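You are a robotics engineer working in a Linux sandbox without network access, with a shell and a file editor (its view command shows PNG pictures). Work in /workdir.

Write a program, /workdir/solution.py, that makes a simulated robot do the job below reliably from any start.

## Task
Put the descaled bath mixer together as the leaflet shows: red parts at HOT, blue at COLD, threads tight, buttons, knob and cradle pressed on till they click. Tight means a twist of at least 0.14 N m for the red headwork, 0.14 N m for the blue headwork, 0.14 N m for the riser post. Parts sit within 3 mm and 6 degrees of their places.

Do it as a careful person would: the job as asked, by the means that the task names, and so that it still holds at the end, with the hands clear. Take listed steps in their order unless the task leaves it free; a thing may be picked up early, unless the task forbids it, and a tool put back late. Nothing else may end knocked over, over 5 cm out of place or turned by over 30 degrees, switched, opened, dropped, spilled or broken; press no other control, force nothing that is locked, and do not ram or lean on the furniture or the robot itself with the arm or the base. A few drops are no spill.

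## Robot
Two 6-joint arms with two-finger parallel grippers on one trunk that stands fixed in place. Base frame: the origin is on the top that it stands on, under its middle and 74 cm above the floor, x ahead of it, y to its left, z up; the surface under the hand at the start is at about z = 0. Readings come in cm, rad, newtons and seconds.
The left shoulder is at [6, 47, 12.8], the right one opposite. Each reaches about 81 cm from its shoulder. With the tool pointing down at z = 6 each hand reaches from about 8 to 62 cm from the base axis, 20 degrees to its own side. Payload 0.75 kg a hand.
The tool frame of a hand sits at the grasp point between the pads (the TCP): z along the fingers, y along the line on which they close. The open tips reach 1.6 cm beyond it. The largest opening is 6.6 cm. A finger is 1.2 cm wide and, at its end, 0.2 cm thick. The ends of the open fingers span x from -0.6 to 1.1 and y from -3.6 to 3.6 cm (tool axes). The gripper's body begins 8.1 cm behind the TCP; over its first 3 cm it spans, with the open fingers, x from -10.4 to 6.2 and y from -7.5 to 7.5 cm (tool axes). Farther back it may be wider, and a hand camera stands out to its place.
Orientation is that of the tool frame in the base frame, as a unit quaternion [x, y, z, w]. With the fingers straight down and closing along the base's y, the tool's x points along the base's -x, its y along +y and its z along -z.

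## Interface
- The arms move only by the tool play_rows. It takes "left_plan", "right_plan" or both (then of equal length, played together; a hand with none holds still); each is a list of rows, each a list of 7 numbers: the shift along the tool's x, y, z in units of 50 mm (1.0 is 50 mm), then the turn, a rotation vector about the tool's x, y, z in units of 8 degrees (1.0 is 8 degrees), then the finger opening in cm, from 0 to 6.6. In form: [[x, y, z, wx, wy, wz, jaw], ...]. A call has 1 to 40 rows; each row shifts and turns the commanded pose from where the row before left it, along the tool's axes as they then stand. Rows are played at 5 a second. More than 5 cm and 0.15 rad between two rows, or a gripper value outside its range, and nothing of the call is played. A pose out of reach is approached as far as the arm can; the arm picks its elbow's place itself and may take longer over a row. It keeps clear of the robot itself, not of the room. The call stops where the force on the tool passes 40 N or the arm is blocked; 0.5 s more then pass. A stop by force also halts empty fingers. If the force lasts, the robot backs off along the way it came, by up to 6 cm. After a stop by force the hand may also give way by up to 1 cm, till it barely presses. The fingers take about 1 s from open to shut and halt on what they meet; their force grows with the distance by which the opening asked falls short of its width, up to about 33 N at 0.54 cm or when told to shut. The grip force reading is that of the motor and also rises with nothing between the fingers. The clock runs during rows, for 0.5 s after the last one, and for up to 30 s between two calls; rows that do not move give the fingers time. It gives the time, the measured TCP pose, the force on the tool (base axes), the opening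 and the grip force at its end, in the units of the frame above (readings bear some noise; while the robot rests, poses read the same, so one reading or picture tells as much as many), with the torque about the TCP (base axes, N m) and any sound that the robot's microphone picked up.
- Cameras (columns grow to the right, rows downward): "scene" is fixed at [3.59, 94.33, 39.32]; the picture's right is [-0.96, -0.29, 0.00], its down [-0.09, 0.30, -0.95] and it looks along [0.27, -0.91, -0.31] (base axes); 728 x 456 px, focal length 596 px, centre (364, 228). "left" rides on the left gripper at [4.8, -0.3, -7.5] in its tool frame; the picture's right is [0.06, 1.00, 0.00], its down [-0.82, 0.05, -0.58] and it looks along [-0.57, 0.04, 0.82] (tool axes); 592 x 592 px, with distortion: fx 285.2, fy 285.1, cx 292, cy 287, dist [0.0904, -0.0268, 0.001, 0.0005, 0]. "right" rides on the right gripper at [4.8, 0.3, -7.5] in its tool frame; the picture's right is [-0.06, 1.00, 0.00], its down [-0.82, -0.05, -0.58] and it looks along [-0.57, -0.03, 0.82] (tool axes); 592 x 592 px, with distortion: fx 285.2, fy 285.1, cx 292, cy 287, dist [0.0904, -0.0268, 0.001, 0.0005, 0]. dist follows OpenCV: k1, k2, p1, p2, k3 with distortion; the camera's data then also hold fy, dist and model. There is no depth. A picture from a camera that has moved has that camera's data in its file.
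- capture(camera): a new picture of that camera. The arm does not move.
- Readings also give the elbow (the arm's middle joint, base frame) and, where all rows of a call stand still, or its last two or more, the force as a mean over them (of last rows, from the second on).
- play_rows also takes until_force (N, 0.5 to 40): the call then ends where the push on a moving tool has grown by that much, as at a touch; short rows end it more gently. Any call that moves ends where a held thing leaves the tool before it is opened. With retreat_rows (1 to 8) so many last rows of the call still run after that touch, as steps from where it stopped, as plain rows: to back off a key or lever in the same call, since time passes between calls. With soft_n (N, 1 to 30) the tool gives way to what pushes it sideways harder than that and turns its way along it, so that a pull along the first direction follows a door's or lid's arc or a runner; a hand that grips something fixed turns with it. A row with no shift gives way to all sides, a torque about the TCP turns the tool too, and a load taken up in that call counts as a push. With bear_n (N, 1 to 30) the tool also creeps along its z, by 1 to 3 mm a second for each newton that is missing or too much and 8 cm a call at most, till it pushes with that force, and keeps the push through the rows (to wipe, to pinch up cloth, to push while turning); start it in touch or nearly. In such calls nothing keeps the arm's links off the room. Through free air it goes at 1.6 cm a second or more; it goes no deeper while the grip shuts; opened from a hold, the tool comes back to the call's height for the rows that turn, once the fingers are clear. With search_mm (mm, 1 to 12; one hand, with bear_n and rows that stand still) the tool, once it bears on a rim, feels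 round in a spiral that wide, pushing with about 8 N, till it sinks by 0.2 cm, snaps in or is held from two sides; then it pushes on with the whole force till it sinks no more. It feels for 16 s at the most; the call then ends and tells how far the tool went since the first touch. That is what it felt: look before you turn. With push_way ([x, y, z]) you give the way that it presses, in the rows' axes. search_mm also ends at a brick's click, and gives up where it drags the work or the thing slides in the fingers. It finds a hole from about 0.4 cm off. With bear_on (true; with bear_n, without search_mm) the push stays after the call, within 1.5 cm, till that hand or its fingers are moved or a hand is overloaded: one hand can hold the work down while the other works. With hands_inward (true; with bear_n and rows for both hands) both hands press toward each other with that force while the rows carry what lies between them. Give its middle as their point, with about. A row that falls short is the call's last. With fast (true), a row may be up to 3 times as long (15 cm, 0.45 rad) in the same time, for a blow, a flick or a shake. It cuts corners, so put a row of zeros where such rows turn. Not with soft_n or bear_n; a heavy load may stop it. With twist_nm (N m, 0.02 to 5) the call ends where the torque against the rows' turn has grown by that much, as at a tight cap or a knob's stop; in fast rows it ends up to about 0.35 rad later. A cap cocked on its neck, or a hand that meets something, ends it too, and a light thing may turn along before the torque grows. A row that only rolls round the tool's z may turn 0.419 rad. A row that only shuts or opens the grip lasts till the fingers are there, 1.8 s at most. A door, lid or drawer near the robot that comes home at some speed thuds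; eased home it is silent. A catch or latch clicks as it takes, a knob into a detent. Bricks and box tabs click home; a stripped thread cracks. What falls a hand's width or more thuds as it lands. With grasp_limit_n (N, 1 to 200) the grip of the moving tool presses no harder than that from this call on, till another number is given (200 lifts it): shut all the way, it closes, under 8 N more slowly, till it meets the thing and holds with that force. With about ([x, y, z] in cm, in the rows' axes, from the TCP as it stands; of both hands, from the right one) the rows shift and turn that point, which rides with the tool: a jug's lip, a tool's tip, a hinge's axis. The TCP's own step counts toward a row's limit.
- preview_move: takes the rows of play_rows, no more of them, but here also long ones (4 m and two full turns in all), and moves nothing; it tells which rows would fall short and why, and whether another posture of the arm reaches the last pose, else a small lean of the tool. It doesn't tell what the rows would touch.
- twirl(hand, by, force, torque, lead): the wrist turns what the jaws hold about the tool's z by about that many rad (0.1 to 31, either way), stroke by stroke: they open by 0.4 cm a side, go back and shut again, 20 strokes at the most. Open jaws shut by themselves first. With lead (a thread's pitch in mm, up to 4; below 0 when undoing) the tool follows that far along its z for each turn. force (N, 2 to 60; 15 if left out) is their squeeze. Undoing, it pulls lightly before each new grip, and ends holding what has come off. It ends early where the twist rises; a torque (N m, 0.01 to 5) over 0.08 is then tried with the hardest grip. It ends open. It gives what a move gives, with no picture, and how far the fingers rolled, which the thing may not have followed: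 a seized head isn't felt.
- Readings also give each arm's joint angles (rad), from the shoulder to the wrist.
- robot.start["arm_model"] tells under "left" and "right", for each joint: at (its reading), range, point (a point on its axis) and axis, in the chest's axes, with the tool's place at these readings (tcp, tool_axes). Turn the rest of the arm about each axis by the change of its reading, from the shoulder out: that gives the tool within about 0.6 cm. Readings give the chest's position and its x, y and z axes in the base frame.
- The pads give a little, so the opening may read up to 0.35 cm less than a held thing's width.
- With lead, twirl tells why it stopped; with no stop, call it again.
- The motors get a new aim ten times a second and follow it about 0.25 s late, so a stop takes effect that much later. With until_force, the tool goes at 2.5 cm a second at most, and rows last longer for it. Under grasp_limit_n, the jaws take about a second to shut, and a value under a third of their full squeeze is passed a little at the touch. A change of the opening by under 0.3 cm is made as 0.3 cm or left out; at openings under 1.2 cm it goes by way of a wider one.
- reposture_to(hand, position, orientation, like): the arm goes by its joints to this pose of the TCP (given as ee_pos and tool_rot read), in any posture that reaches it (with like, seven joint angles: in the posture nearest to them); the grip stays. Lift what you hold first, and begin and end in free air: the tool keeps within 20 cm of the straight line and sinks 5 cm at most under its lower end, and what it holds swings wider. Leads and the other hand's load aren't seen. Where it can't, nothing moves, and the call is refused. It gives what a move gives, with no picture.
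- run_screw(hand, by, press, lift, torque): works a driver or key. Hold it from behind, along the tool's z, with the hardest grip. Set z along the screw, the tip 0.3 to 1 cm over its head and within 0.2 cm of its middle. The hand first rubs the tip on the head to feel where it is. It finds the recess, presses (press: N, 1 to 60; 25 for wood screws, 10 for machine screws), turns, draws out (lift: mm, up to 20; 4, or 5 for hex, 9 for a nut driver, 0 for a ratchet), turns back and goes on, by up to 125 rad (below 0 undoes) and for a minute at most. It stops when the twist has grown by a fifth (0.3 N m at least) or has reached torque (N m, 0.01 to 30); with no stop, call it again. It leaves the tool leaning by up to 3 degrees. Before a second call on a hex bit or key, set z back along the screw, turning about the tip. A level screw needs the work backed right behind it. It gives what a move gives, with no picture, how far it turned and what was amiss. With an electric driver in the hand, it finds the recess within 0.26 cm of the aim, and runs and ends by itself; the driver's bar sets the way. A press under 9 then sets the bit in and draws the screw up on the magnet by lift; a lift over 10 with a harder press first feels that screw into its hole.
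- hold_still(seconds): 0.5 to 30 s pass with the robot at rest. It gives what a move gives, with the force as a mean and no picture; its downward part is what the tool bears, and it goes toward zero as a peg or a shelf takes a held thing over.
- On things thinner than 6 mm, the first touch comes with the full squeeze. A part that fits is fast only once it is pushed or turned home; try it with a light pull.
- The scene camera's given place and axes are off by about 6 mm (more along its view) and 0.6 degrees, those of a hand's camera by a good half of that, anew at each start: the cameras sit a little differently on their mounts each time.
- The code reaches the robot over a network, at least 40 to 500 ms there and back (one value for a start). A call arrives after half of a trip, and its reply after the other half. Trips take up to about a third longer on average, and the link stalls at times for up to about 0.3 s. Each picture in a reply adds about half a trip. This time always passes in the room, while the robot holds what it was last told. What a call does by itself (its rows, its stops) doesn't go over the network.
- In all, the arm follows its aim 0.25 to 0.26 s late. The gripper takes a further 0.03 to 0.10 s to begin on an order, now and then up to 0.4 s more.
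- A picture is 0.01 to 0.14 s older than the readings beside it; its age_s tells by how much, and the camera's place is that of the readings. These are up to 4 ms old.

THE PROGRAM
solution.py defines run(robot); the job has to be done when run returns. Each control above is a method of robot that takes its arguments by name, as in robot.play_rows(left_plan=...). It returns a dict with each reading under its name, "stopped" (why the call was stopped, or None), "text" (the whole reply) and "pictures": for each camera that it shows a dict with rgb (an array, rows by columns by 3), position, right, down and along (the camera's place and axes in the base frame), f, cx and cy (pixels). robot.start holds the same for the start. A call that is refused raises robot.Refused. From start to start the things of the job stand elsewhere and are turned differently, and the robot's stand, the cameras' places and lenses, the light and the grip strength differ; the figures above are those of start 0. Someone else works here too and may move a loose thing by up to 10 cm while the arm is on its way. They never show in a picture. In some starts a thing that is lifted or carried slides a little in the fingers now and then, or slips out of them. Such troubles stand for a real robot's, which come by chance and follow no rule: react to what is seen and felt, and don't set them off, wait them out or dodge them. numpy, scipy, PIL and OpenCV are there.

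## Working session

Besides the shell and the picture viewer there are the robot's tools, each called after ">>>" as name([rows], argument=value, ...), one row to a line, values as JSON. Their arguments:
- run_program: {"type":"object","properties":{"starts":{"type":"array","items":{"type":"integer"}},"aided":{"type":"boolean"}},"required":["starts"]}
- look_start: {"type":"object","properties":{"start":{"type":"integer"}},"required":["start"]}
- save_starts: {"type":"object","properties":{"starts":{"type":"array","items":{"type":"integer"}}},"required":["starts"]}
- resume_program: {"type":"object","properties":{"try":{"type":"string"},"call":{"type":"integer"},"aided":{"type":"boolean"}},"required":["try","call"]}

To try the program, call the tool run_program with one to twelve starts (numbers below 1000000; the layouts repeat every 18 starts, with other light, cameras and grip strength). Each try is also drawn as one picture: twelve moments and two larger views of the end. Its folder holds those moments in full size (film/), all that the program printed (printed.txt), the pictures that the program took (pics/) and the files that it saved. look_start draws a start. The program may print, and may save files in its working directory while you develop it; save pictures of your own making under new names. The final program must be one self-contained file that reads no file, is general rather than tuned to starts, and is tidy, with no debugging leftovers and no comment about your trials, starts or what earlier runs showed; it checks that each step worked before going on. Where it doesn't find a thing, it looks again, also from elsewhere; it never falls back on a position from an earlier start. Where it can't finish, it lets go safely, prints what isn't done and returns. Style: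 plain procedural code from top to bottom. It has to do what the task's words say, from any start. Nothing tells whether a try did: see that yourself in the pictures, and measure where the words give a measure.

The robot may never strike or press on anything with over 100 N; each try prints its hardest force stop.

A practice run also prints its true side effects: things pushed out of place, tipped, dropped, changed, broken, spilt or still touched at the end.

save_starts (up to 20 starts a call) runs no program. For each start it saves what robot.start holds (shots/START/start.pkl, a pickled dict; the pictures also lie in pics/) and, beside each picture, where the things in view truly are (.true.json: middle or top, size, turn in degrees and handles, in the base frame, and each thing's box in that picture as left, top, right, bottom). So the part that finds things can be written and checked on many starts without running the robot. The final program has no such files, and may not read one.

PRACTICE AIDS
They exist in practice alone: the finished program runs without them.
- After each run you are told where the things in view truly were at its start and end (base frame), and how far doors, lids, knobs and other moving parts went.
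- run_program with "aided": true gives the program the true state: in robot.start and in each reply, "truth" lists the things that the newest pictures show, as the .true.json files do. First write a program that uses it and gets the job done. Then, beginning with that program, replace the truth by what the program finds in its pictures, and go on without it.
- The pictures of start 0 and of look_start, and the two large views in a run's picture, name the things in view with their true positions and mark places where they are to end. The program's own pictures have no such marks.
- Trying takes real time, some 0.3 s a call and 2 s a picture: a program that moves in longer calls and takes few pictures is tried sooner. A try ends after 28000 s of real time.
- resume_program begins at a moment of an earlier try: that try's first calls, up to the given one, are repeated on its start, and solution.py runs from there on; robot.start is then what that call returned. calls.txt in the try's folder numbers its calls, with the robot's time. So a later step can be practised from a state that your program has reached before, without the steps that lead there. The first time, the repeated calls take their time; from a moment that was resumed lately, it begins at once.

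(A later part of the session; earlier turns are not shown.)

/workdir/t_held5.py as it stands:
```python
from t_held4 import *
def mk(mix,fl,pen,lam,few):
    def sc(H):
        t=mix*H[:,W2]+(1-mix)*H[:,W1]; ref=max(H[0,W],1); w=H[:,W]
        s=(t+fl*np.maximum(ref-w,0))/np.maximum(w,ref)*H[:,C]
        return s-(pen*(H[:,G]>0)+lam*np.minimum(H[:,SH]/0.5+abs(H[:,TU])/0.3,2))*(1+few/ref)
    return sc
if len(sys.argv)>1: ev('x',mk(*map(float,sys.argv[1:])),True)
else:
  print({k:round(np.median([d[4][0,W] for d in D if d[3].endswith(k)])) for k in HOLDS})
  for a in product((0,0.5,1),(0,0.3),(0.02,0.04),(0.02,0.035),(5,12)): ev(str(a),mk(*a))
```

```bash
cd /workdir; cat src/p9_job.py | head -c 29000
```

```text
# ---------------------------------------------------------------- the job
# For each step: the part, where it comes to rest on the mixer, how far above that it is clear of the mixer,
# how far above that it has to be in line, and what makes it fast.  A step that comes twice is checked again.

HOT, COLD = -9, 9
STEPS = [{"kind": kind, "place": vec(*place), "clear": clear, "mouth": mouth, "how": how}
         for kind, place, clear, mouth, how in (
             ("piston", (0, 0, 7.2), 1.9, 1.88, "drop"),
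             ("jumper", (HOT, 0, 6.9), 1.6, 1.57, "drop"),
             ("jumper", (COLD, 0, 6.9), 1.6, 1.57, "drop"),
             ("red headwork", (HOT, 0, 8.27), 1.65, 1.63, "screw"),
             ("blue headwork", (COLD, 0, 8.27), 1.65, 1.63, "screw"),
             ("shroud", (HOT, 0, 8.55), 6.0, 3.15, "set"),
             ("shroud", (COLD, 0, 8.55), 6.0, 3.15, "set"),
             ("handle", (HOT, 0, 11.6), 2.9, 2.9, "set"),
             ("handle", (COLD, 0, 11.6), 2.9, 2.9, "set"),
             ("knob", (0, -5.6, 8.2), 1.0, 1.0, "press"),
             ("red button", (HOT, 0, 13.6), 0.9, 0.9, "press"),
             ("handle", (HOT, 0, 11.6), 2.9, 2.9, "set"),
             ("blue button", (COLD, 0, 13.6), 0.9, 0.9, "press"),
             ("handle", (COLD, 0, 11.6), 2.9, 2.9, "set"),
             ("riser", (0, 0, 8.75), 1.7, 0.75, "screw"),
             ("cradle", (0, 0, 17.8), 1.2, 1.15, "press"),
             ("handset", (0.28, 0, 20.9), 2.5, 1.1, "set"))]
THREAD_DEPTH, THREAD_PITCH = 0.53, 0.18
AMPLE_TWIST, ENOUGH_TWIST = 0.34, 0.235

# The fingertips' height on a part and its width there: first for running it down, last for making it tight.
SCREW_HOLDS = {"headwork": [(1.15, 2.8)], "riser": [(3.4, 1.4), (1.05, 3.5)]}


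def grasp(plan):
    """Takes hold of a part."""
    thing, hand, grip = plan["thing"], plan["hand"], plan["grip"]
    arm, opening = ARM[hand], plan["width"] + plan["spare"]
    JOB["tried"].append(plan["at"])
    work_with(hand)
    travel(hand, backed_off(plan["at"], 5), OPEN)
    on_thing = chain(inverse(thing["pose"]), plan["at"])
    sight_loose(thing, look(hand))
    tell(None, thing, "take")  #DEV
    at = chain(thing["pose"], on_thing)
    slide(hand, backed_off(at, 2.5), jaw=opening, rest=2)
    for enough in (0.15, 0.25, 0.4):
        miss = slide(hand, at, free=False)
        if norm(miss) < enough or miss[2] > 0.7:
            break
    dbg("at part", 10 * miss, arm["force"])  #DEV
    if norm(miss) > 0.4:
        raise Setback("something is in the fingers' way")
    position, R = chain(inverse(tool(hand)), chain(at, inverse(grip)))
    set_jaw(hand, 0)
    dbg("opening", arm["opening"])  #DEV
    if not max(plan["width"] - 0.6, 0.25) < arm["opening"] < plan["width"] + 0.45:
        set_jaw(hand, opening)
        thing["lost"] = True
        raise Setback("the fingers did not shut on the part")
    centre, axis = position + R @ plan["point"], R @ plan["axis"]
    R = swing(axis, axis * vec(1, 0, 1)) @ R
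    grip = inverse((centre * vec(1, 0, 1) - R @ plan["point"], R))
    arm.update(held=thing, plan=plan, grip=grip, squeezed=arm["opening"], misses=0)


def take(things, goal):
    """Takes up one of these parts, or first what is in its way, and lifts it clear."""
    plan = plan_fetch(things, goal)
    dbg("PLAN", goal["kind"], plan["cost"], *([] if plan["cost"] == np.inf else [plan["thing"]["kind"], "direct" if "place" in plan["goal"] else "relay", plan["hand"], plan["key"], middle_of(plan["thing"])]))  #DEV
    if plan["cost"] == np.inf:
        things[0]["lost"] = True
        raise Setback(f"there is no way to take the {goal['kind']}")
    grasp(plan)
    rise(plan["hand"], 7 if plan["thing"]["pose"][0][2] > 6 else 4)


def bring(hand, seat, height, **manner):
    """Moves the held part to a height over its seat; tells by how much it misses that."""
    slide(hand, chain(shifted(seat, height * UP), ARM[hand]["grip"]), **manner)
    miss = held_pose(hand)[0] - seat[0] - height * UP
    dbg("bring %.2f" % height, 10 * miss, ARM[hand]["force"])  #DEV
    return miss


def sight_work(hand, goal, anew=False):
    view = look(hand)
    sight_held(hand, view)
    if "place" in goal:
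        sight_mixer(view, anew)


def check_grip(hand, goal, spin):
    """Makes sure that the held part, as it now sits in the fingers, can still be brought to its goal."""
    arm = ARM[hand]
    if put_cost(dict(arm["plan"], grip=arm["grip"]), goal, spin, solid(all_but(arm["held"]))) == np.inf:
        raise Setback("the part has moved in the fingers")


def check_upright(hand):
    if angle(held_pose(hand)[1][:, 2], UP) > 0.2:
        raise Setback("the part has tipped in the fingers")


def lower(hand, goal, spin):
    """Lowers the held part onto its seat.  Where it meets a rim, it is tried again at the likeliest place left."""
    arm = ARM[hand]
    spots = box_points((-0.45, -0.45, 0), (0.45, 0.45, 0), 0.05)
    passes = np.exp(-(norm(spots[:, None] - spots) / 0.13) ** 4)
    belief = np.exp(-0.5 * (norm(spots) / 0.11) ** 2) + 0.08 * np.exp(-0.5 * (norm(spots) / 0.25) ** 2)
    rim, aim, odds = goal["mouth"], np.zeros(3), belief
    stem = mixer()["pose"][1] @ JOB.get(("stem", *goal["place"][:2]), np.zeros(3))
    for peck in range(9):
        seat, floor = seat_of(goal, spin), release_height(goal, spin, arm["grip"], arm["plan"]["width"])
        for _ in range(2):
            if norm(bring(hand, shifted(seat, aim + stem * (rim > 1)), rim + 0.35) / vec(0.09, 0.09, 0.3)) < 1:
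                break
        first, last = max(rim - 0.45, floor - 0.3), floor - 0.3 * (floor == 0)
        for height in np.linspace(first, last, int(max(first - last, 0) / 0.8 + 0.9) + 1):
            miss = bring(hand, shifted(seat, aim + stem * (height > 1)), height, step=0.3, free=False)
            if miss[2] > 0.65 or miss[2] > 0.15 and arm["force"][2] > 6:
                break
        level = height + miss[2]
        if level < floor + (0.15 + 0.06 * peck if goal["how"] == "screw" else 0.4):
            return
        tell(hand, arm["held"], "blocked at %.2f" % level)  #DEV
        tried = (aim + miss) * vec(1, 1, 0)
        odds = (odds if abs(level - rim) < 0.6 else belief) * (1 - 0.9 * np.exp(-(norm(spots - tried) / 0.13) ** 4))
        bring(hand, shifted(seat, tried + stem * (level > 1)), level + 0.4)
        sight_work(hand, goal)
        check_upright(hand)
        check_grip(hand, goal, spin)
        rim, aim = level, spots[(passes @ odds).argmax()]
    arm["misses"] += 1
    raise Setback(f"the {goal['kind']} does not go onto its seat")


def press_down(hand, point, forces):
    """Presses harder and harder until something clicks."""
    start = tool(hand)[0]
    for force in forces:
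        if JOB["clicks"] or norm(tool(hand)[0] - start) > 0.6:
            break
        push(hand, -force * UP, point)
        dbg("push", force, 10 * (tool(hand)[0] - start), ARM[hand]["force"])  #DEV


def let_go(hand):
    """Opens the fingers as far as there is room, and lifts them off the part."""
    arm = ARM[hand]
    tree, width = solid(all_but(arm["held"])), arm["plan"]["width"]
    relax(hand)
    arm["held"]["pose"], arm["held"] = held_pose(hand), None
    set_jaw(hand, next((opening for opening in (OPEN, width + 2) if crowding([tool(hand)], opening, tree) < 0.5), width + 1))
    rise(hand, 3.5)
    if arm["jaw"] < OPEN:
        set_jaw(hand, OPEN)


def put(hand, goal, spin):
    """Brings the held part to a goal, lets go of it and looks where it then is."""
    arm = ARM[hand]
    thing, hover = arm["held"], chain(shifted(seat_of(goal, spin), (goal["clear"] + 0.9) * UP), arm["grip"])
    backs = [hover[1] @ BACK_OFF * share for share in (1, 0.5)]
    poses = [shifted(hover, np.r_[back[:2], max(back[2], 0.7)]) for back in backs] + [shifted(hover, 0.7 * UP)]
    travel(hand, next((pose for pose in poses if strain(hand, pose) < np.inf), hover))
    sight_work(hand, goal, anew=True)
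    JOB["tried"].append(chain(seat_of(goal, spin), arm["grip"]))
    check_grip(hand, goal, spin)
    bring(hand, seat_of(goal, spin), goal["clear"] + 0.9)
    if "pose" in goal:
        floor = release_height(goal, spin, arm["grip"], arm["plan"]["width"])
        for height in (0.3, -0.1 if floor else -0.25):
            bring(hand, seat_of(goal, spin), floor + height, step=0.3, free=False)
        thing["lost"] = True
        return let_go(hand)
    sight_work(hand, goal)
    JOB["clicks"] = 0
    lower(hand, goal, spin)
    if goal["how"] == "press" and tool(hand)[1][2, 2] < -0.85:
        press_down(hand, held_pose(hand)[0], (12,) if KINDS[thing["kind"]][1] else (12, 18, 24))
    if goal["how"] == "press" and not JOB["clicks"]:
        relax(hand)
        sight_held(hand, look(hand))
        check_upright(hand)
    let_go(hand)
    sight_seated(thing, goal, look(hand))
    if thing["kind"] == "handset":
        find_again(thing)


def sight_seated(thing, goal, view, depth=0.0):
    """Looks at a part that should be on its seat, or that much deeper."""
    tell(None, thing, "seated")  #DEV
    sight_mixer(view)
    seat = seat_of(goal)[0] - depth * UP, levelled(thing["pose"][1])
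    sight_part(thing, view, [seat, thing["pose"]], [0.12, 0.12, 0.15, 0.04, 0.04, 0.06])


def is_seated(thing, goal):
    position, R = chain(inverse(seat_of(goal)), thing["pose"])
    height = position[2] - np.clip(position[2], -THREAD_DEPTH * (goal["how"] == "screw"), 0.12 * (goal["how"] == "drop"))
    limits = vec(0.27, 0.3, 0.05 + 0.005 * min(len(JOB["tried"]), 8) + 0.1 / size_of(thing))
    dbg("seat?", position, np.degrees([angle(R[:, 2], UP), out_of_line(thing, goal)]))  #DEV
    clicked = goal["how"] == "press" and JOB["clicks"]
    return (vec(norm(position[:2]), abs(height), angle(R[:, 2], UP)) < limits * (2 if clicked else 1)).all()


def out_of_line(thing, goal):
    """How far a part with arms is turned about its own axis from the nearest way in which it is to stand."""
    R, period = seat_of(goal)[1].T @ thing["pose"][1], 2 * np.pi / len(spins_of(thing["kind"], goal))
    return ((np.arctan2(R[1, 0], R[0, 0]) + period / 2) % period - period / 2) * (period > 1)


def turn_into_line(thing, goal):
    """Turns a part on its seat."""
    tree, options = solid(all_but(thing)), []
    for option in pick_options(thing, THINGS):
        hand, end = option["hand"], chain(chain(thing["pose"], (0 * UP, rot_z(-out_of_line(thing, goal)))), option["grip"])
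        if strain(hand, end) < np.inf and abs(joints_for(hand, end) - joints_for(hand, option["at"])).max() < 2:
            cost = option["cost"] + strain(hand, end) + crowding([end], option["width"] + 1, tree)
            options.append(dict(option, cost=cost + 0.01 * norm(tool(hand)[0] - end[0]), thing=thing, goal=goal, spin=0))
    plan = cheapest(options)
    dbg("TURN", thing["kind"], plan["cost"], np.degrees(out_of_line(thing, goal)))  #DEV
    if plan["cost"] == np.inf:
        raise Setback(f"there is no way to turn the {thing['kind']}")
    hand = plan["hand"]
    grasp(plan)
    sight_work(hand, goal, anew=True)
    thing["pose"] = held_pose(hand)
    slide(hand, chain(chain(thing["pose"], (0 * UP, rot_z(-out_of_line(thing, goal)))), ARM[hand]["grip"]), free=False)
    let_go(hand)
    sight_seated(thing, goal, look(hand))


def press(thing, goal):
    """Presses a part home with the shut fingertips."""
    tree, points, options = solid(THINGS), thing["shape"]["centres"], []
    top = points[norm(points[:, :2]) < 0.5, 2].max()
    hover = points[:, 2].max() - top + 2
    for hand, yaw, lean in product(HANDS, np.arange(12) * np.pi / 6, (0, 0.2, 0.4, 0.6)):
        R = rot_z(yaw) @ rot_x(lean) @ DOWN
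        at = seat_of(goal)[0] + top * UP - R @ TIP, R
        cost = effort(hand, [at, shifted(at, hover * UP)]) + 3 * lean + crowding([shifted(at, 0.6 * UP)], 0, tree)
        options.append({"cost": cost + 0.01 * norm(gap(tool(hand), at) * vec(1, 1, 1, 5, 5, 5)), "hand": hand, "at": at})
    plan = cheapest(options)
    dbg("PRESS", plan["cost"], plan["hand"], plan["at"][1][:, 2])  #DEV
    if plan["cost"] == np.inf:
        raise Setback("the part's top is out of reach")
    hand, R = plan["hand"], plan["at"][1]
    JOB["tried"].append(plan["at"])
    work_with(hand)
    travel(hand, shifted(plan["at"], hover * UP), OPEN)
    sight_seated(thing, goal, look(hand))
    at = seat_of(goal)[0] + top * UP - R @ TIP, R
    set_jaw(hand, 0)
    slide(hand, shifted(at, 0.8 * UP))
    for height in (0.3, -0.3):
        slide(hand, shifted(at, height * UP), step=0.3, free=height > 0)
    press_down(hand, at[0] + R @ TIP, (16, 22, 27, 31, 35))
    relax(hand)
    rise(hand, hover + 0.5)
    set_jaw(hand, OPEN)
    sight_seated(thing, goal, look(hand))


def roll(hand, by, step=0.29, **options):
    """Turns the last joint alone."""
    turns = [*np.linspace(0, by, int(abs(by) / step) + 2)[1:], by]
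    return send(hand, [commanded(hand) + vec(0, 0, 0, 0, 0, turn) for turn in turns], **options)


def screwing_plan(thing, goal):
    """The hand that screws a part down, and the readings of its last joint between which it has room."""
    height, width = SCREW_HOLDS[thing["kind"].split()[-1]][0]
    tree, options, turns = solid(all_but(thing)), [], np.arange(-11, 12) * np.pi / 12
    for hand in HANDS:
        q = joints_for(hand, (seat_of(goal)[0] + (height + TIP[2]) * UP, DOWN))
        if q is not None:
            poses = [true_tool(hand, np.r_[q[:5], turn], ARM[hand]["play"]) for turn in turns]
            free = room(poses, *hand_points(width + 1.5), tree) > 0.6
            for count, first in product((21, 17, 13, 9, 5), range(len(turns))):
                if free[first:first + count + 1].sum() > count:
                    cost = strain(hand, poses[first]) + 8 / count + 0.01 * norm(tool(hand)[0] - poses[0][0])
                    options.append({"cost": cost, "hand": hand, "at": poses[first], "ends": turns[[first, first + count]]})
    return cheapest(options)


def twist(hand):
    """The torque, in N m, with which the wrist turns a thread in."""
    return -ARM[hand]["torque"] @ forward(hand, ARM[hand]["q"])[1][:, 2]


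def tighten(hand, end, width):
    """Turns on in small steps till the twist is ample; gives the most twist that lasted for two of them."""
    arm, twists = ARM[hand], [0, 0]
    while len(twists) < 30 and arm["q"][5] < end and arm["opening"] > width - 0.45 and min(twists[-2:]) < AMPLE_TWIST:
        roll(hand, 0.035 if twists[-1] < AMPLE_TWIST else 0.012)
        twists.append(twist(hand))
        if len(twists) > 7 and np.median(twists[-5:]) < 0.12:
            break
    dbg("twist", arm["q"][5], arm["opening"], [round(100 * t) for t in twists[2:]], arm["force"])  #DEV
    return max(map(min, twists, twists[1:]))


def turn_in(hand, thing, goal, first, last):
    """Turns the part under the hand in, stroke by stroke; gives the twist that it was made tight with."""
    arm, holds = ARM[hand], SCREW_HOLDS[thing["kind"].split()[-1]]
    across = thing["pose"][1][:, 1] @ tool(hand)[1]
    flats, turned, twists, snug = arm["q"][5] + np.arctan2(-across[0], across[1]), 0, [0], False
    for _ in range(int(32 / (last - first)) + 6):
        height, width = holds[-1 if snug else 0]
        set_jaw(hand, width + 1.3)
        if snug:
            slide(hand, shifted(tool(hand), 0.4 * UP))
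        roll(hand, first + (flats - first) % (np.pi / 3) - arm["q"][5])
        sight_mixer(look(hand))
        sunk = THREAD_DEPTH if snug else min(turned / 2 / np.pi * THREAD_PITCH, THREAD_DEPTH)
        at = seat_of(goal)[0] + (height + TIP[2] - sunk) * UP, levelled(tool(hand)[1] @ DOWN) @ DOWN
        if norm(slide(hand, at, step=0.6, free=not snug) / vec(0.1, 0.1, 1 if snug else 0.25)) > 1:
            slide(hand, at, free=not snug)
        set_jaw(hand, 0)
        dbg("stroke", 10 * (tool(hand)[0] - at[0]), arm["opening"], twist(hand), arm["force"])  #DEV
        if arm["opening"] < width - 0.6:
            break
        slide(hand, shifted(tool(hand), -(0.3 if snug else 0.1) * UP), free=False)
        stroke = last - arm["q"][5]
        ran = roll(hand, stroke, 0.09 if snug or turned + stroke > 17 else 0.29, twist_nm=0.12)
        dbg("rolled", ran, stroke - last + arm["q"][5], 10 * (tool(hand)[0] - at[0]), arm["opening"], twist(hand), arm["force"])  #DEV
        if (not ran or twist(hand) > 0.14) and (height, width) == holds[-1]:
            twists.append(tighten(hand, last + 0.1, width))
        if twists[-1] >= AMPLE_TWIST or sum(vec(*twists) > ENOUGH_TWIST) >= 3:
            break
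        flats, turned = arm["q"][5], turned + stroke - last + arm["q"][5]
        snug = len(holds) > 1 and (snug or not ran or turned > 22)
    relax(hand)
    set_jaw(hand, width + 1.3)
    return max(twists)


def screw(thing, goal):
    """Screws a part down; tells whether it got tight."""
    plan = screwing_plan(thing, goal)
    if plan["cost"] == np.inf:
        raise Setback("the thread is out of reach")
    hand = plan["hand"]
    dbg("SCREW", hand, plan["cost"], plan["ends"])  #DEV
    work_with(hand)
    travel(hand, true_tool(hand, lifted(hand, joints_for(hand, plan["at"]), 1), ARM[hand]["play"]), OPEN)
    sight_seated(thing, goal, look(hand))
    reached = turn_in(hand, thing, goal, *plan["ends"])
    rise(hand, 3.5)
    set_jaw(hand, OPEN)
    sight_seated(thing, goal, look(hand), THREAD_DEPTH)
    return reached > ENOUGH_TWIST and (thing["pose"][0] - seat_of(goal)[0])[2] < 0.3 - THREAD_DEPTH


def deliver(hand, goal):
    """Brings the held part to the goal, or sets it down where it can be taken up better."""
    arm = ARM[hand]
    thing, plan = arm["held"], arm["plan"]
    if plan.pop("thing", None) is None:
        arm["misses"] += 1
        plans = second_plans(hand, goal if thing["kind"] == goal.get("kind") else None)
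        plan = next((plan for plan in plans if plan["cost"] < np.inf), {"cost": np.inf})
        dbg("REPLAN", plan["cost"], "place" in plan.get("goal", ()))  #DEV
    if plan["cost"] == np.inf:
        raise Setback(f"there is no way to set the {thing['kind']} down")
    put(hand, plan["goal"], plan["spin"])


def make_fast(thing, goal):
    """Does the next thing that a part on its seat needs; tells whether that was the last."""
    askew, turnable = abs(out_of_line(thing, goal)), KINDS[thing["kind"]][1] > 1 and not JOB["clicks"] and JOB["turns"] < 5
    if turnable and askew > (0.035 if goal["how"] == "press" else 0.055) + 0.008 * JOB["turns"]:
        JOB["turns"] += 1
        turn_into_line(thing, goal)
    elif goal["how"] == "press" and not JOB["clicks"]:
        press(thing, goal)
    elif goal["how"] != "screw" or screw(thing, goal):
        if askew > np.radians(6):
            print(f"Not done: the {thing['kind']} stands {np.degrees(askew):.0f} degrees askew.")
        join_to_mixer(thing, goal)
        return True
    return False


def advance(goal):
    """Does the next thing that a step needs; tells whether the step is then done."""
    lost = [thing for thing in [mixer()] + THINGS if thing.get("lost")]
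    holding = [hand for hand in HANDS if ARM[hand]["held"]]
    things = [thing for thing in THINGS if thing["kind"] == goal["kind"]]
    begun = [thing for thing in things if norm(thing["pose"][0] - seat_of(goal)[0]) < 4]
    if lost:
        find_again(lost[0])
    elif holding:
        deliver(holding[0], goal)
    elif tuple(goal["place"]) in JOB["fitted"]:
        check_again(goal)
    elif not things:
        find([goal["kind"]], look_all_over() + look_all_over(), *TABLE)
    elif begun and is_seated(begun[0], goal):
        return make_fast(begun[0], goal)
    elif begun and not begun[0].get("just found"):
        find_again(begun[0])
    else:
        take(begun or things, goal)
    return False


def reshape_mixer():
    mixer()["shape"] = joined(KINDS["mixer"][0], *[moved(KINDS[kind][0], pose) for kind, pose in JOB["fitted"].values()])


def join_to_mixer(thing, goal):
    """Makes a part that is in place a piece of the mixer's shape."""
    position, R = chain(inverse(mixer()["pose"]), thing["pose"])
    place = goal["place"] - THREAD_DEPTH * (goal["how"] == "screw") * UP
    offset = 0.6 * (position - place) * vec(1, 1, 0) * (goal["kind"] == "jumper")
    JOB["stem", place[0], place[1]] = offset
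    JOB["fitted"][tuple(goal["place"])] = thing["kind"], (place + offset, levelled(R))
    THINGS[:] = all_but(thing)
    reshape_mixer()


def check_again(goal):
    """Makes a part that was put in place earlier a thing of its own again, and looks at it."""
    kind, pose = JOB["fitted"].pop(tuple(goal["place"]))
    reshape_mixer()
    THINGS.append(new_thing(kind, chain(mixer()["pose"], pose)))
    sight_seated(THINGS[-1], goal, look(min(HANDS, key=lambda hand: norm(tool(hand)[0] - seat_of(goal)[0]))))


def withdraw():
    """After a setback, notes a part that has slipped out, and lifts the hand that was at work."""
    for hand in HANDS:
        arm = ARM[hand]
        if arm["held"] and arm["opening"] < arm["squeezed"] / 2:
            arm["held"].update(pose=held_pose(hand), lost=True)
            arm["held"] = None
        below = [shifted(tool(hand), -depth * UP) for depth in np.arange(0, 3.1, 0.75)]
        if room(below, *laden_points(hand, arm["opening"]), solid(all_but(arm["held"]))).min() < 1:
            if not arm["held"] and arm["jaw"] < arm["opening"]:
                set_jaw(hand, arm["opening"] + 1)
            rise(hand, 6.5 if arm["held"] else 4)


def install(goal):
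    """Works at a step until it is done; gives what keeps it from being done, if anything."""
    JOB.update(tried=[], clicks=0, turns=0)
    searches, trouble, upset = JOB["searches"], "it could not be made fast", False
    for _ in range(24):
        snapshot(goal)  #DEV
        if JOB["searches"] > searches + 5:
            return "a thing was not found"
        try:
            if upset:
                upset = False
                withdraw()
            if advance(goal):
                return None
        except Setback as setback:
            dbg("SETBACK", setback)  #DEV
            trouble, upset = str(setback), True
    return trouble


def clear_hands():
    """Sets down what is still held and takes both hands away."""
    for hand in HANDS:
        for _ in range(3):
            try:
                withdraw()
                if ARM[hand]["held"]:
                    ARM[hand]["plan"].pop("thing", None)
                    deliver(hand, {})
                park(hand)
                break
            except Setback as setback:
                print("While clearing the hands:", setback)


def run(robot):
    begin(robot)
    todo = list(STEPS)
    try:
        trouble = resume(todo) and None if RESUME else None if survey() else "the mixer was not found"  #DEV
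        """  #DEV
        trouble = None if survey() else "the mixer was not found"
        """  #DEV
    except Setback as setback:
        trouble = str(setback)
    while todo and not trouble:
        trouble = install(todo[0])
        todo = todo if trouble else todo[1:]
        dbg("DONE", len(STEPS) - len(todo), trouble)  #DEV
    if THINGS:
        clear_hands()
    if todo:
        print(f"Not done ({trouble}):", ", ".join(step["kind"] for step in todo))
```

```bash
cd /workdir; sed -n 140,345p src/p6_find.py; python3 t_held5.py 0.5 0 0.03 0.035 12 | cut -c1-250
```

```text
def telling(shape, R):
    """How much the colour of each quad tells; steep chrome mirrors the table."""
    level = shape["normals"] @ R[2] > 0.5
    return np.where(level, vec(1, 1, 1, 1, 1, 0, 1, 1, 0)[shape["stuff"]], vec(1, 0.2, 1, 1, 1, 0, 1, 0, 0)[shape["stuff"]])


def sample(weights, count):
    return np.searchsorted(np.cumsum(weights) / weights.sum(), (np.arange(count) + 0.5) / count)


def resting_origin(shape, R):
    """Where a shape's origin is when it rests in this turn with its middle over the frame's origin."""
    points = shape["centres"] @ R.T
    return -np.r_[(points.min(0) + points.max(0))[:2] / 2, (shape["quads"] @ R[2]).min()]


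def template(shape, R):
    """For a shape resting in this turn: its origin, and the cells (level, x, y, stuff) on it and round it."""
    points, normals, origin = shape["centres"] @ R.T, shape["normals"] @ R.T, resting_origin(shape, R)
    stuff, up = shape["stuff"], normals[:, 2]
    weights = shape["areas"] * telling(shape, R) * np.maximum(up + 0.3, 0) * shape["open"]
    body = sample(weights / np.sqrt(np.bincount(stuff, weights) + 0.1)[stuff], 120)
    outer = shape["open"] & (up > -0.5) & ((up < 0.5) | (stuff != MAT)) & (stuff != WOOD)
    halo = sample(shape["areas"] * outer, 80)
    spots = np.vstack([points[body], points[halo] + 0.8 * normals[halo]]) + origin
    stuff = np.r_[stuff[body], np.full(len(halo), WOOD if MAT in stuff else GROUND)]
    return origin, np.c_[np.int32(np.round(np.maximum(spots[:, 2], 0) / CELL)), np.int32(np.round(spots[:, :2] / CELL)), stuff]


def resting_turns(kind):
    shape, repeats, tilts = KINDS[kind]
    turns = []
    for tilt in tilts:
        R = rot_x(np.radians(tilt))
        span = 2 * np.pi if tilt % 180 else 2 * np.pi / repeats if repeats else 0
        step = min(0.5, 1.5 / np.ptp(shape["centres"] @ R.T, axis=0)[:2].max())
        yaws = np.arange(-0.7, 0.7, step) if "mat" in kind else np.linspace(0, span, int(span / step) + 1, endpoint=False)
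        turns += [rot_z(yaw) @ R for yaw in yaws]
    return np.array(turns)


def likely_poses(kind, volume, plane):
    """Yields, place after place, the poses at which the evidence looks most like this kind of thing."""
    shape = KINDS[kind][0]
    stuffs = [s for s in set(shape["stuff"]) if s not in (WOOD, BORE)]
    levels = 8 + int(shape["centres"][:, 2].max() / CELL)
    signs = cv2.blur(np.float32(volume[:levels, :, :, stuffs].sum(-1).max(0)), (3, 3))
    floor = ground_height(plane)
    known = [thing for thing in THINGS if "mat" not in thing["kind"]]
    if known and kind not in SLABS:
        signs *= solid(known).query(plane + UP * (floor[..., None] + 1), distance_upper_bound=1)[0] > 0.6
    xs, ys = np.nonzero(signs > 50)
    levels = np.int32(floor[xs, ys] / CELL + 0.5)
    turns, steps = resting_turns(kind), np.array(volume.strides)
    templates = [template(shape, R) for R in turns]
    scores = np.zeros((len(turns), len(xs)))
    for k, (_, cells) in enumerate(templates):
        seen = volume.take((np.c_[levels, xs, ys] @ steps[:3])[:, None] + cells @ steps, mode="clip")
        groups = np.float32(cells[:, 3:] == np.unique(cells[:, 3]))
        scores[k] = np.exp(np.log(seen @ groups / groups.sum(0) / 255 + 0.02) @ groups.mean(0))
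    ways = turns[:, :, [2, 0] if KINDS[kind][1] in (1, 2) else [2]]
    while len(xs) and scores.max() > 0:
        best, n = scores.max(), scores.max(0).argmax()
        near = np.hypot(xs - xs[n], ys - ys[n]) * CELL < 2
        here, poses = scores * near, []
        while len(poses) < 5 and here.max() > 0.7 * best:
            k, n = np.unravel_index(here.argmax(), here.shape)
            poses.append((plane[xs[n], ys[n]] + UP * levels[n] * CELL + templates[k][0], turns[k]))
            dbg("likely", kind, poses[-1][0], turns[k][:, 2], here[k, n], level=3)  #DEV
            here[(ways * ways[k]).sum(1).min(1) > 0.95] = 0
            here[abs(turns[:, 2, 2] - turns[k, 2, 2]) < 0.01] *= 0.95
        scores[:, near] = 0
        yield poses


def tipped_poses(thing):
    """The poses in which a thing that is at the edge of a mat may lean off it."""
    middle, ring = middle_of(thing), np.c_[circle(24), np.zeros(24)]
    slope = ground_height(middle + 2.5 * ring) @ ring
    turns = [rot(tilt * np.cross(unit(slope), UP)) @ levelled(thing["pose"][1]) for tilt in (0.3, 0.5)]
    return [(np.r_[middle[:2], z] + resting_origin(thing["shape"], R), R) for R in turns for z in (0, 0.4)
            if norm(slope) > 1 and thing["kind"] not in SLABS]


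def best_views(thing, views, count):
    """The pictures that show the most of a thing."""
    points = points_of(thing)[::9]
    worth = []
    for view in views:
        pixels, depth = project(view, local(view["camera"], points))
        worth.append(pick(clear_pixels(view), pixels).mean() ** 2 / norm(points.mean(0) - view["camera"][0]))
    return [views[k] for k in np.argsort(worth)[::-1][:count] if worth[k] > 0.1 * max(worth)]


def colour_match(thing, views):
    """How far the pixels that a thing would cover have its colours."""
    shape = thing["shape"]
    stuff, worth = shape["stuff"], telling(shape, thing["pose"][1])
    quads, seen = [np.zeros(0, int)], [np.zeros(0)]
    for view in views:
        image, _, depths = draw(view, shape, thing["pose"])
        image = (image * clear_pixels(view) * (depths[image] < view.get("depth", 1e3) + 0.3))[::2, ::2]
        quads.append(image[image > 0] - 1)
        seen.append(chances(view)[image > 0, stuff[quads[-1]]] / 255)
    quads = np.concatenate(quads)
    counts = np.bincount(stuff[quads], worth[quads], BORE + 1)
    means = np.bincount(stuff[quads], worth[quads] * np.concatenate(seen), BORE + 1) / (counts + 1e-9)
    vague = np.isin(np.arange(BORE + 1), (CHROME, BLACK))
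    doubt = np.maximum(1 - means / np.where(vague, 0.4, 0.55), 0) * counts / (counts + np.where(vague, 60, 15))
    return np.prod(1 - np.where(np.arange(BORE + 1) == BLACK, 0.3, 0.8) * doubt)


def settle(thing, views, spread, reaches, count=6):
    """Fits a thing to the pictures and judges how well it matches them."""
    views = best_views(thing, views, count)
    thing["pose"], edges = fit(thing["shape"], thing["pose"], views, spread, reaches)
    colours = 1 if "mat" in thing["kind"] else colour_match(thing, views)
    thing.update(edges=edges, match=edges * colours)
    thing["detail"] = edges, colours, len(views)  #DEV
    return thing


def likeliest(guesses):
    return max(guesses, key=lambda guess: guess["match"] - guess.get("doubt", 0))


def right_way_round(thing, views):
    """A knob's two ends differ by little but the bore; where that shows at the other one, it is taken end for end."""
    if thing["kind"] != "knob":
        return thing
    length, rings, wrong = thing["shape"]["centres"][:, 2].max(), np.vstack([0.12 * circle(8), 0.6 * circle(8)]), 0
    for view, (height, way) in product(best_views(thing, views, 8), ((0, -1), (length, 1))):
        end = carry(thing["pose"], np.c_[rings, np.full(16, height)])
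        pixels = project(view, local(view["camera"], end))[0]
        if way * unit(view["camera"][0] - end[0]) @ thing["pose"][1][:, 2] > 0.35 and pick(clear_pixels(view), pixels).all():
            centre, rim = np.median(tints(pick(view["rgb"], pixels))[:, 2].reshape(2, 8), 1)
            wrong += way * np.clip(rim - centre - 0.2, -0.1, 0.3)
    if wrong > 0:
        thing["pose"] = chain(thing["pose"], (length * UP, rot_y(np.pi)))
        thing["pose"] = settle(dict(thing), views, [0.3] * 3 + [0.15] * 3, (0.35, 0.2, 0.1), 10)["pose"]
    dbg("knob end", wrong)  #DEV
    return thing


def solid(things):
    """A search tree of the things' points that stand above the ground."""
    return cKDTree(np.vstack([points_of(thing)[~thing["shape"]["slab"]] for thing in things]))


def overlap(a, b):
    if (a["kind"] in SLABS) != (b["kind"] in SLABS) and "mixer" not in (a["kind"], b["kind"]):
        return False
    small, large = sorted((a, b), key=lambda thing: thing["shape"]["areas"].sum())
    return np.median(cKDTree(points_of(large)).query(points_of(small)[::5])[0]) < (3 if "mat" in a["kind"] else 0.55)


def find(kinds, views, low, high, least=0.42):
    """Looks for one thing of each kind listed and adds those found to THINGS; gives the kinds not found."""
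    wanted, guesses = list(kinds), []

    def accept(thing, match):
        taken = any(overlap(thing, other) for other in THINGS)
        dbg("guess", thing["kind"], middle_of(thing), thing["match"], np.array(thing["detail"]), taken, level=3)  #DEV
        if thing["kind"] in wanted and thing["match"] > match and not taken:
            wanted.remove(thing["kind"])
            THINGS.append(right_way_round(settle(thing, views, [0.3] * 3 + [0.15] * 3, (0.2, 0.1), 10), views))

    for places, sure in ((2, 0.6), (5, 0.58), (20, 0.55)):
        if not wanted:
            break
        views = [behind(view, [thing for thing in THINGS if thing["kind"] in KINDS]) for view in views]
        volume, plane = gather_evidence(views, low, high)
        for kind in sorted(set(wanted), key=lambda kind: (-KINDS[kind][0]["areas"].sum(), kind)):
            tilt = 0.02 if kind in SLABS else 0.25
            manner = views, [0.6] * 3 + [tilt, tilt, 0.2], (0.7, 0.35, 0.15), 5
            for _, poses in zip(range(places + wanted.count(kind)), likely_poses(kind, volume, plane)):
                best = likeliest(settle(new_thing(kind, pose), *manner) for pose in poses)
                if best["match"] > 0.3:
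                    raised = [shifted(pose, 0.5 * UP) for pose in poses if best["match"] < sure]
                    best = likeliest([best] + [settle(new_thing(kind, pose), *manner) for pose in tipped_poses(best) + raised])
                guesses.append(best)
                accept(best, sure)
                if kind not in wanted:
                    break
    for thing in sorted(guesses, key=lambda thing: -thing["match"]):
        accept(thing, least)
    return wanted


def level_world(views):
    """Corrects the calibrated frame so that the mats and the board lie at height zero."""
    feet = np.vstack([carry(thing["pose"], vec((-7, 0, 0), (7, 0, 0))) for thing in THINGS if thing["kind"] in SLABS])
    firm = np.vstack([np.c_[feet[:, :2], np.ones(len(feet))], 5 * EYE[:2]])
    a, b, c = np.linalg.lstsq(firm, np.r_[feet[:, 2], 0, 0], rcond=None)[0]
    dbg("level", a, b, c, feet[:, 2] - firm[:-2] @ vec(a, b, c))  #DEV
    JOB["level"] = -c * UP, swing(unit(vec(-a, -b, 1)), UP)
    for thing in THINGS:
        thing["pose"] = chain(JOB["level"], thing["pose"])
    for view in views:
        view["camera"] = chain(JOB["level"], view["camera"])
    JOB["cloud"] = carry(JOB["level"], JOB["cloud"])
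013_start20 86 2 jumper chosen 0 [ 0.6   1.   13.73  6.39  8.71  0.1   0.05] 0.35 | best 17 [ 0.74  1.    9.41  4.6   6.21  0.28 -0.11] 0.10 | nom [ 0.6  13.73  6.39  8.71] 0.35
014_start45 221 2 riser chosen 36 [ 0.68  1.   54.98 36.33 41.94  0.6  -0.12] 0.31 | best 8 [ 0.67  1.   52.46 31.56 37.53  0.4  -0.07] 0.03 | nom [ 0.55 53.21 23.56 33.53] 0.18
016_start122 493 2 riser chosen 33 [ 0.41  0.77 39.59 13.76 18.19  0.77 -0.36] 2.11 | best 42 [ 0.27  0.45 52.33 15.43 21.55  2.03  0.06] 0.83 | nom [ 0.29 59.97 13.77 20.97] 1.78
016_start124 642 1 handset chosen 12 [ 0.63  1.   51.04 33.77 37.29  0.31  0.02] 0.47 | best 1 [ 0.65  1.   50.66 30.24 34.74  0.17  0.  ] 0.03 | nom [ 0.66 50.66 30.01 34.68] 0.03
013_start16 107 2 piston chosen 0 [ 0.76  1.   39.88 27.28 30.45  0.09  0.17] 0.28 | best 35 [ 0.76  1.   38.29 27.64 29.85  0.44  0.17] 0.04 | nom [ 0.76 39.88 27.28 30.45] 0.28
013_start16 133 2 jumper chosen 8 [ 0.75  1.   10.36  7.73  8.08  0.32 -0.07] 0.37 | best 35 [ 0.76  1.   10.47  6.69  7.69  0.54 -0.07] 0.11 | nom [ 0.68 10.25  5.73  6.92] 0.34
013_start25 91 1 jumper chosen 0 [ 0.73  1.   36.7  25.61 27.93  0.05 -0.01] 0.34 | best 40 [ 0.73  1.   38.22 25.21 28.23  0.34 -0.01] 0.12 | nom [ 0.73 36.7  25.61 27.93] 0.34
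013_start44 146 1 jumper chosen 0 [ 0.75  1.    9.31  6.52  7.25  0.06 -0.02] 0.35 | best 34 [ 0.76  1.    9.41  6.75  7.34  0.41 -0.  ] 0.13 | nom [0.75 9.31 6.52 7.25] 0.35
013_start44 164 1 jumper chosen 0 [ 0.7   1.   28.06 14.83 19.07  0.1  -0.04] 0.30 | best 19 [ 0.7   1.   26.9  17.47 19.55  0.4  -0.03] 0.07 | nom [ 0.7  28.06 14.83 19.07] 0.30
013_start44 166 2 jumper chosen 0 [ 0.7   1.   27.75 16.85 19.49  0.09 -0.05] 0.26 | best 16 [ 0.7   1.   26.75 18.15 19.63  0.37 -0.05] 0.06 | nom [ 0.7  27.75 16.85 19.49] 0.26
013_start44 183 1 jumper chosen 0 [ 0.73  1.   12.87  8.8   9.81  0.13 -0.03] 0.28 | best 35 [ 0.74  1.   12.22  8.47  9.46  0.47 -0.01] 0.05 | nom [ 0.73 12.87  8.8   9.81] 0.28
013_start44 185 2 jumper chosen 0 [ 0.71  1.   12.79  8.45  9.52  0.12 -0.02] 0.31 | best 36 [ 0.7   1.   12.51  8.14  9.47  0.46 -0.04] 0.07 | nom [ 0.71 12.79  8.45  9.52] 0.31
014_start41 379 1 handset chosen 0 [ 0.61  1.   50.49 29.32 33.1   0.14 -0.02] 0.44 | best 10 [ 0.64  1.   46.58 25.08 30.27  0.22 -0.02] 0.22 | nom [ 0.61 50.49 29.32 33.1 ] 0.44
014_start48 192 1 riser chosen 0 [ 0.52  1.   55.65 23.19 32.73  0.04  0.12] 0.63 | best 27 [ 0.43  1.   49.99 18.92 24.11  0.49 -0.05] 0.11 | nom [ 0.52 55.65 23.19 32.73] 0.63
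014_start48 219 6 riser chosen 0 [ 0.63  1.   53.4  28.32 36.27  0.03  0.1 ] 0.61 | best 38 [ 0.68  1.   51.96 32.37 36.29  0.47  0.03] 0.08 | nom [ 0.63 53.4  28.32 36.27] 0.61
014_start48 244 1 riser chosen 33 [ 0.45  1.   58.81 25.11 34.28  0.89 -0.27] 1.43 | best 38 [ 0.52  0.33 41.81 18.94 23.17  0.75 -0.07] 1.00 | nom [ 0.43 37.18 14.03 19.75] 1.64
014_start48 252 3 riser chosen 33 [ 0.5   1.   58.88 29.36 35.01  0.82 -0.35] 1.35 | best 38 [ 0.49  0.34 40.24 16.53 22.87  0.93 -0.04] 0.75 | nom [ 0.51 33.48 15.68 20.22] 1.64
016_start130 660 2 handset chosen 0 [ 0.67  0.71 44.6  29.55 33.19  0.14 -0.01] 0.45 | best 10 [ 0.55  0.7  44.43 20.98 27.11  0.34  0.01] 0.10 | nom [ 0.67 44.6  29.55 33.19] 0.45
016_start135 522 2 riser chosen 0 [ 0.56  1.   43.15 24.73 29.76  0.16 -0.1 ] 0.43 | best 24 [ 0.58  1.   40.59 19.76 26.4   0.31 -0.06] 0.17 | nom [ 0.56 43.15 24.73 29.76] 0.43
x                          mean 0.131 bad 19 gross 5 {'jumper0': 7, 'riser': 4, 'handset': 1, 'piston0': 1, 'jumper': 1, 'handset0': 2, 'riser0': 3}
```

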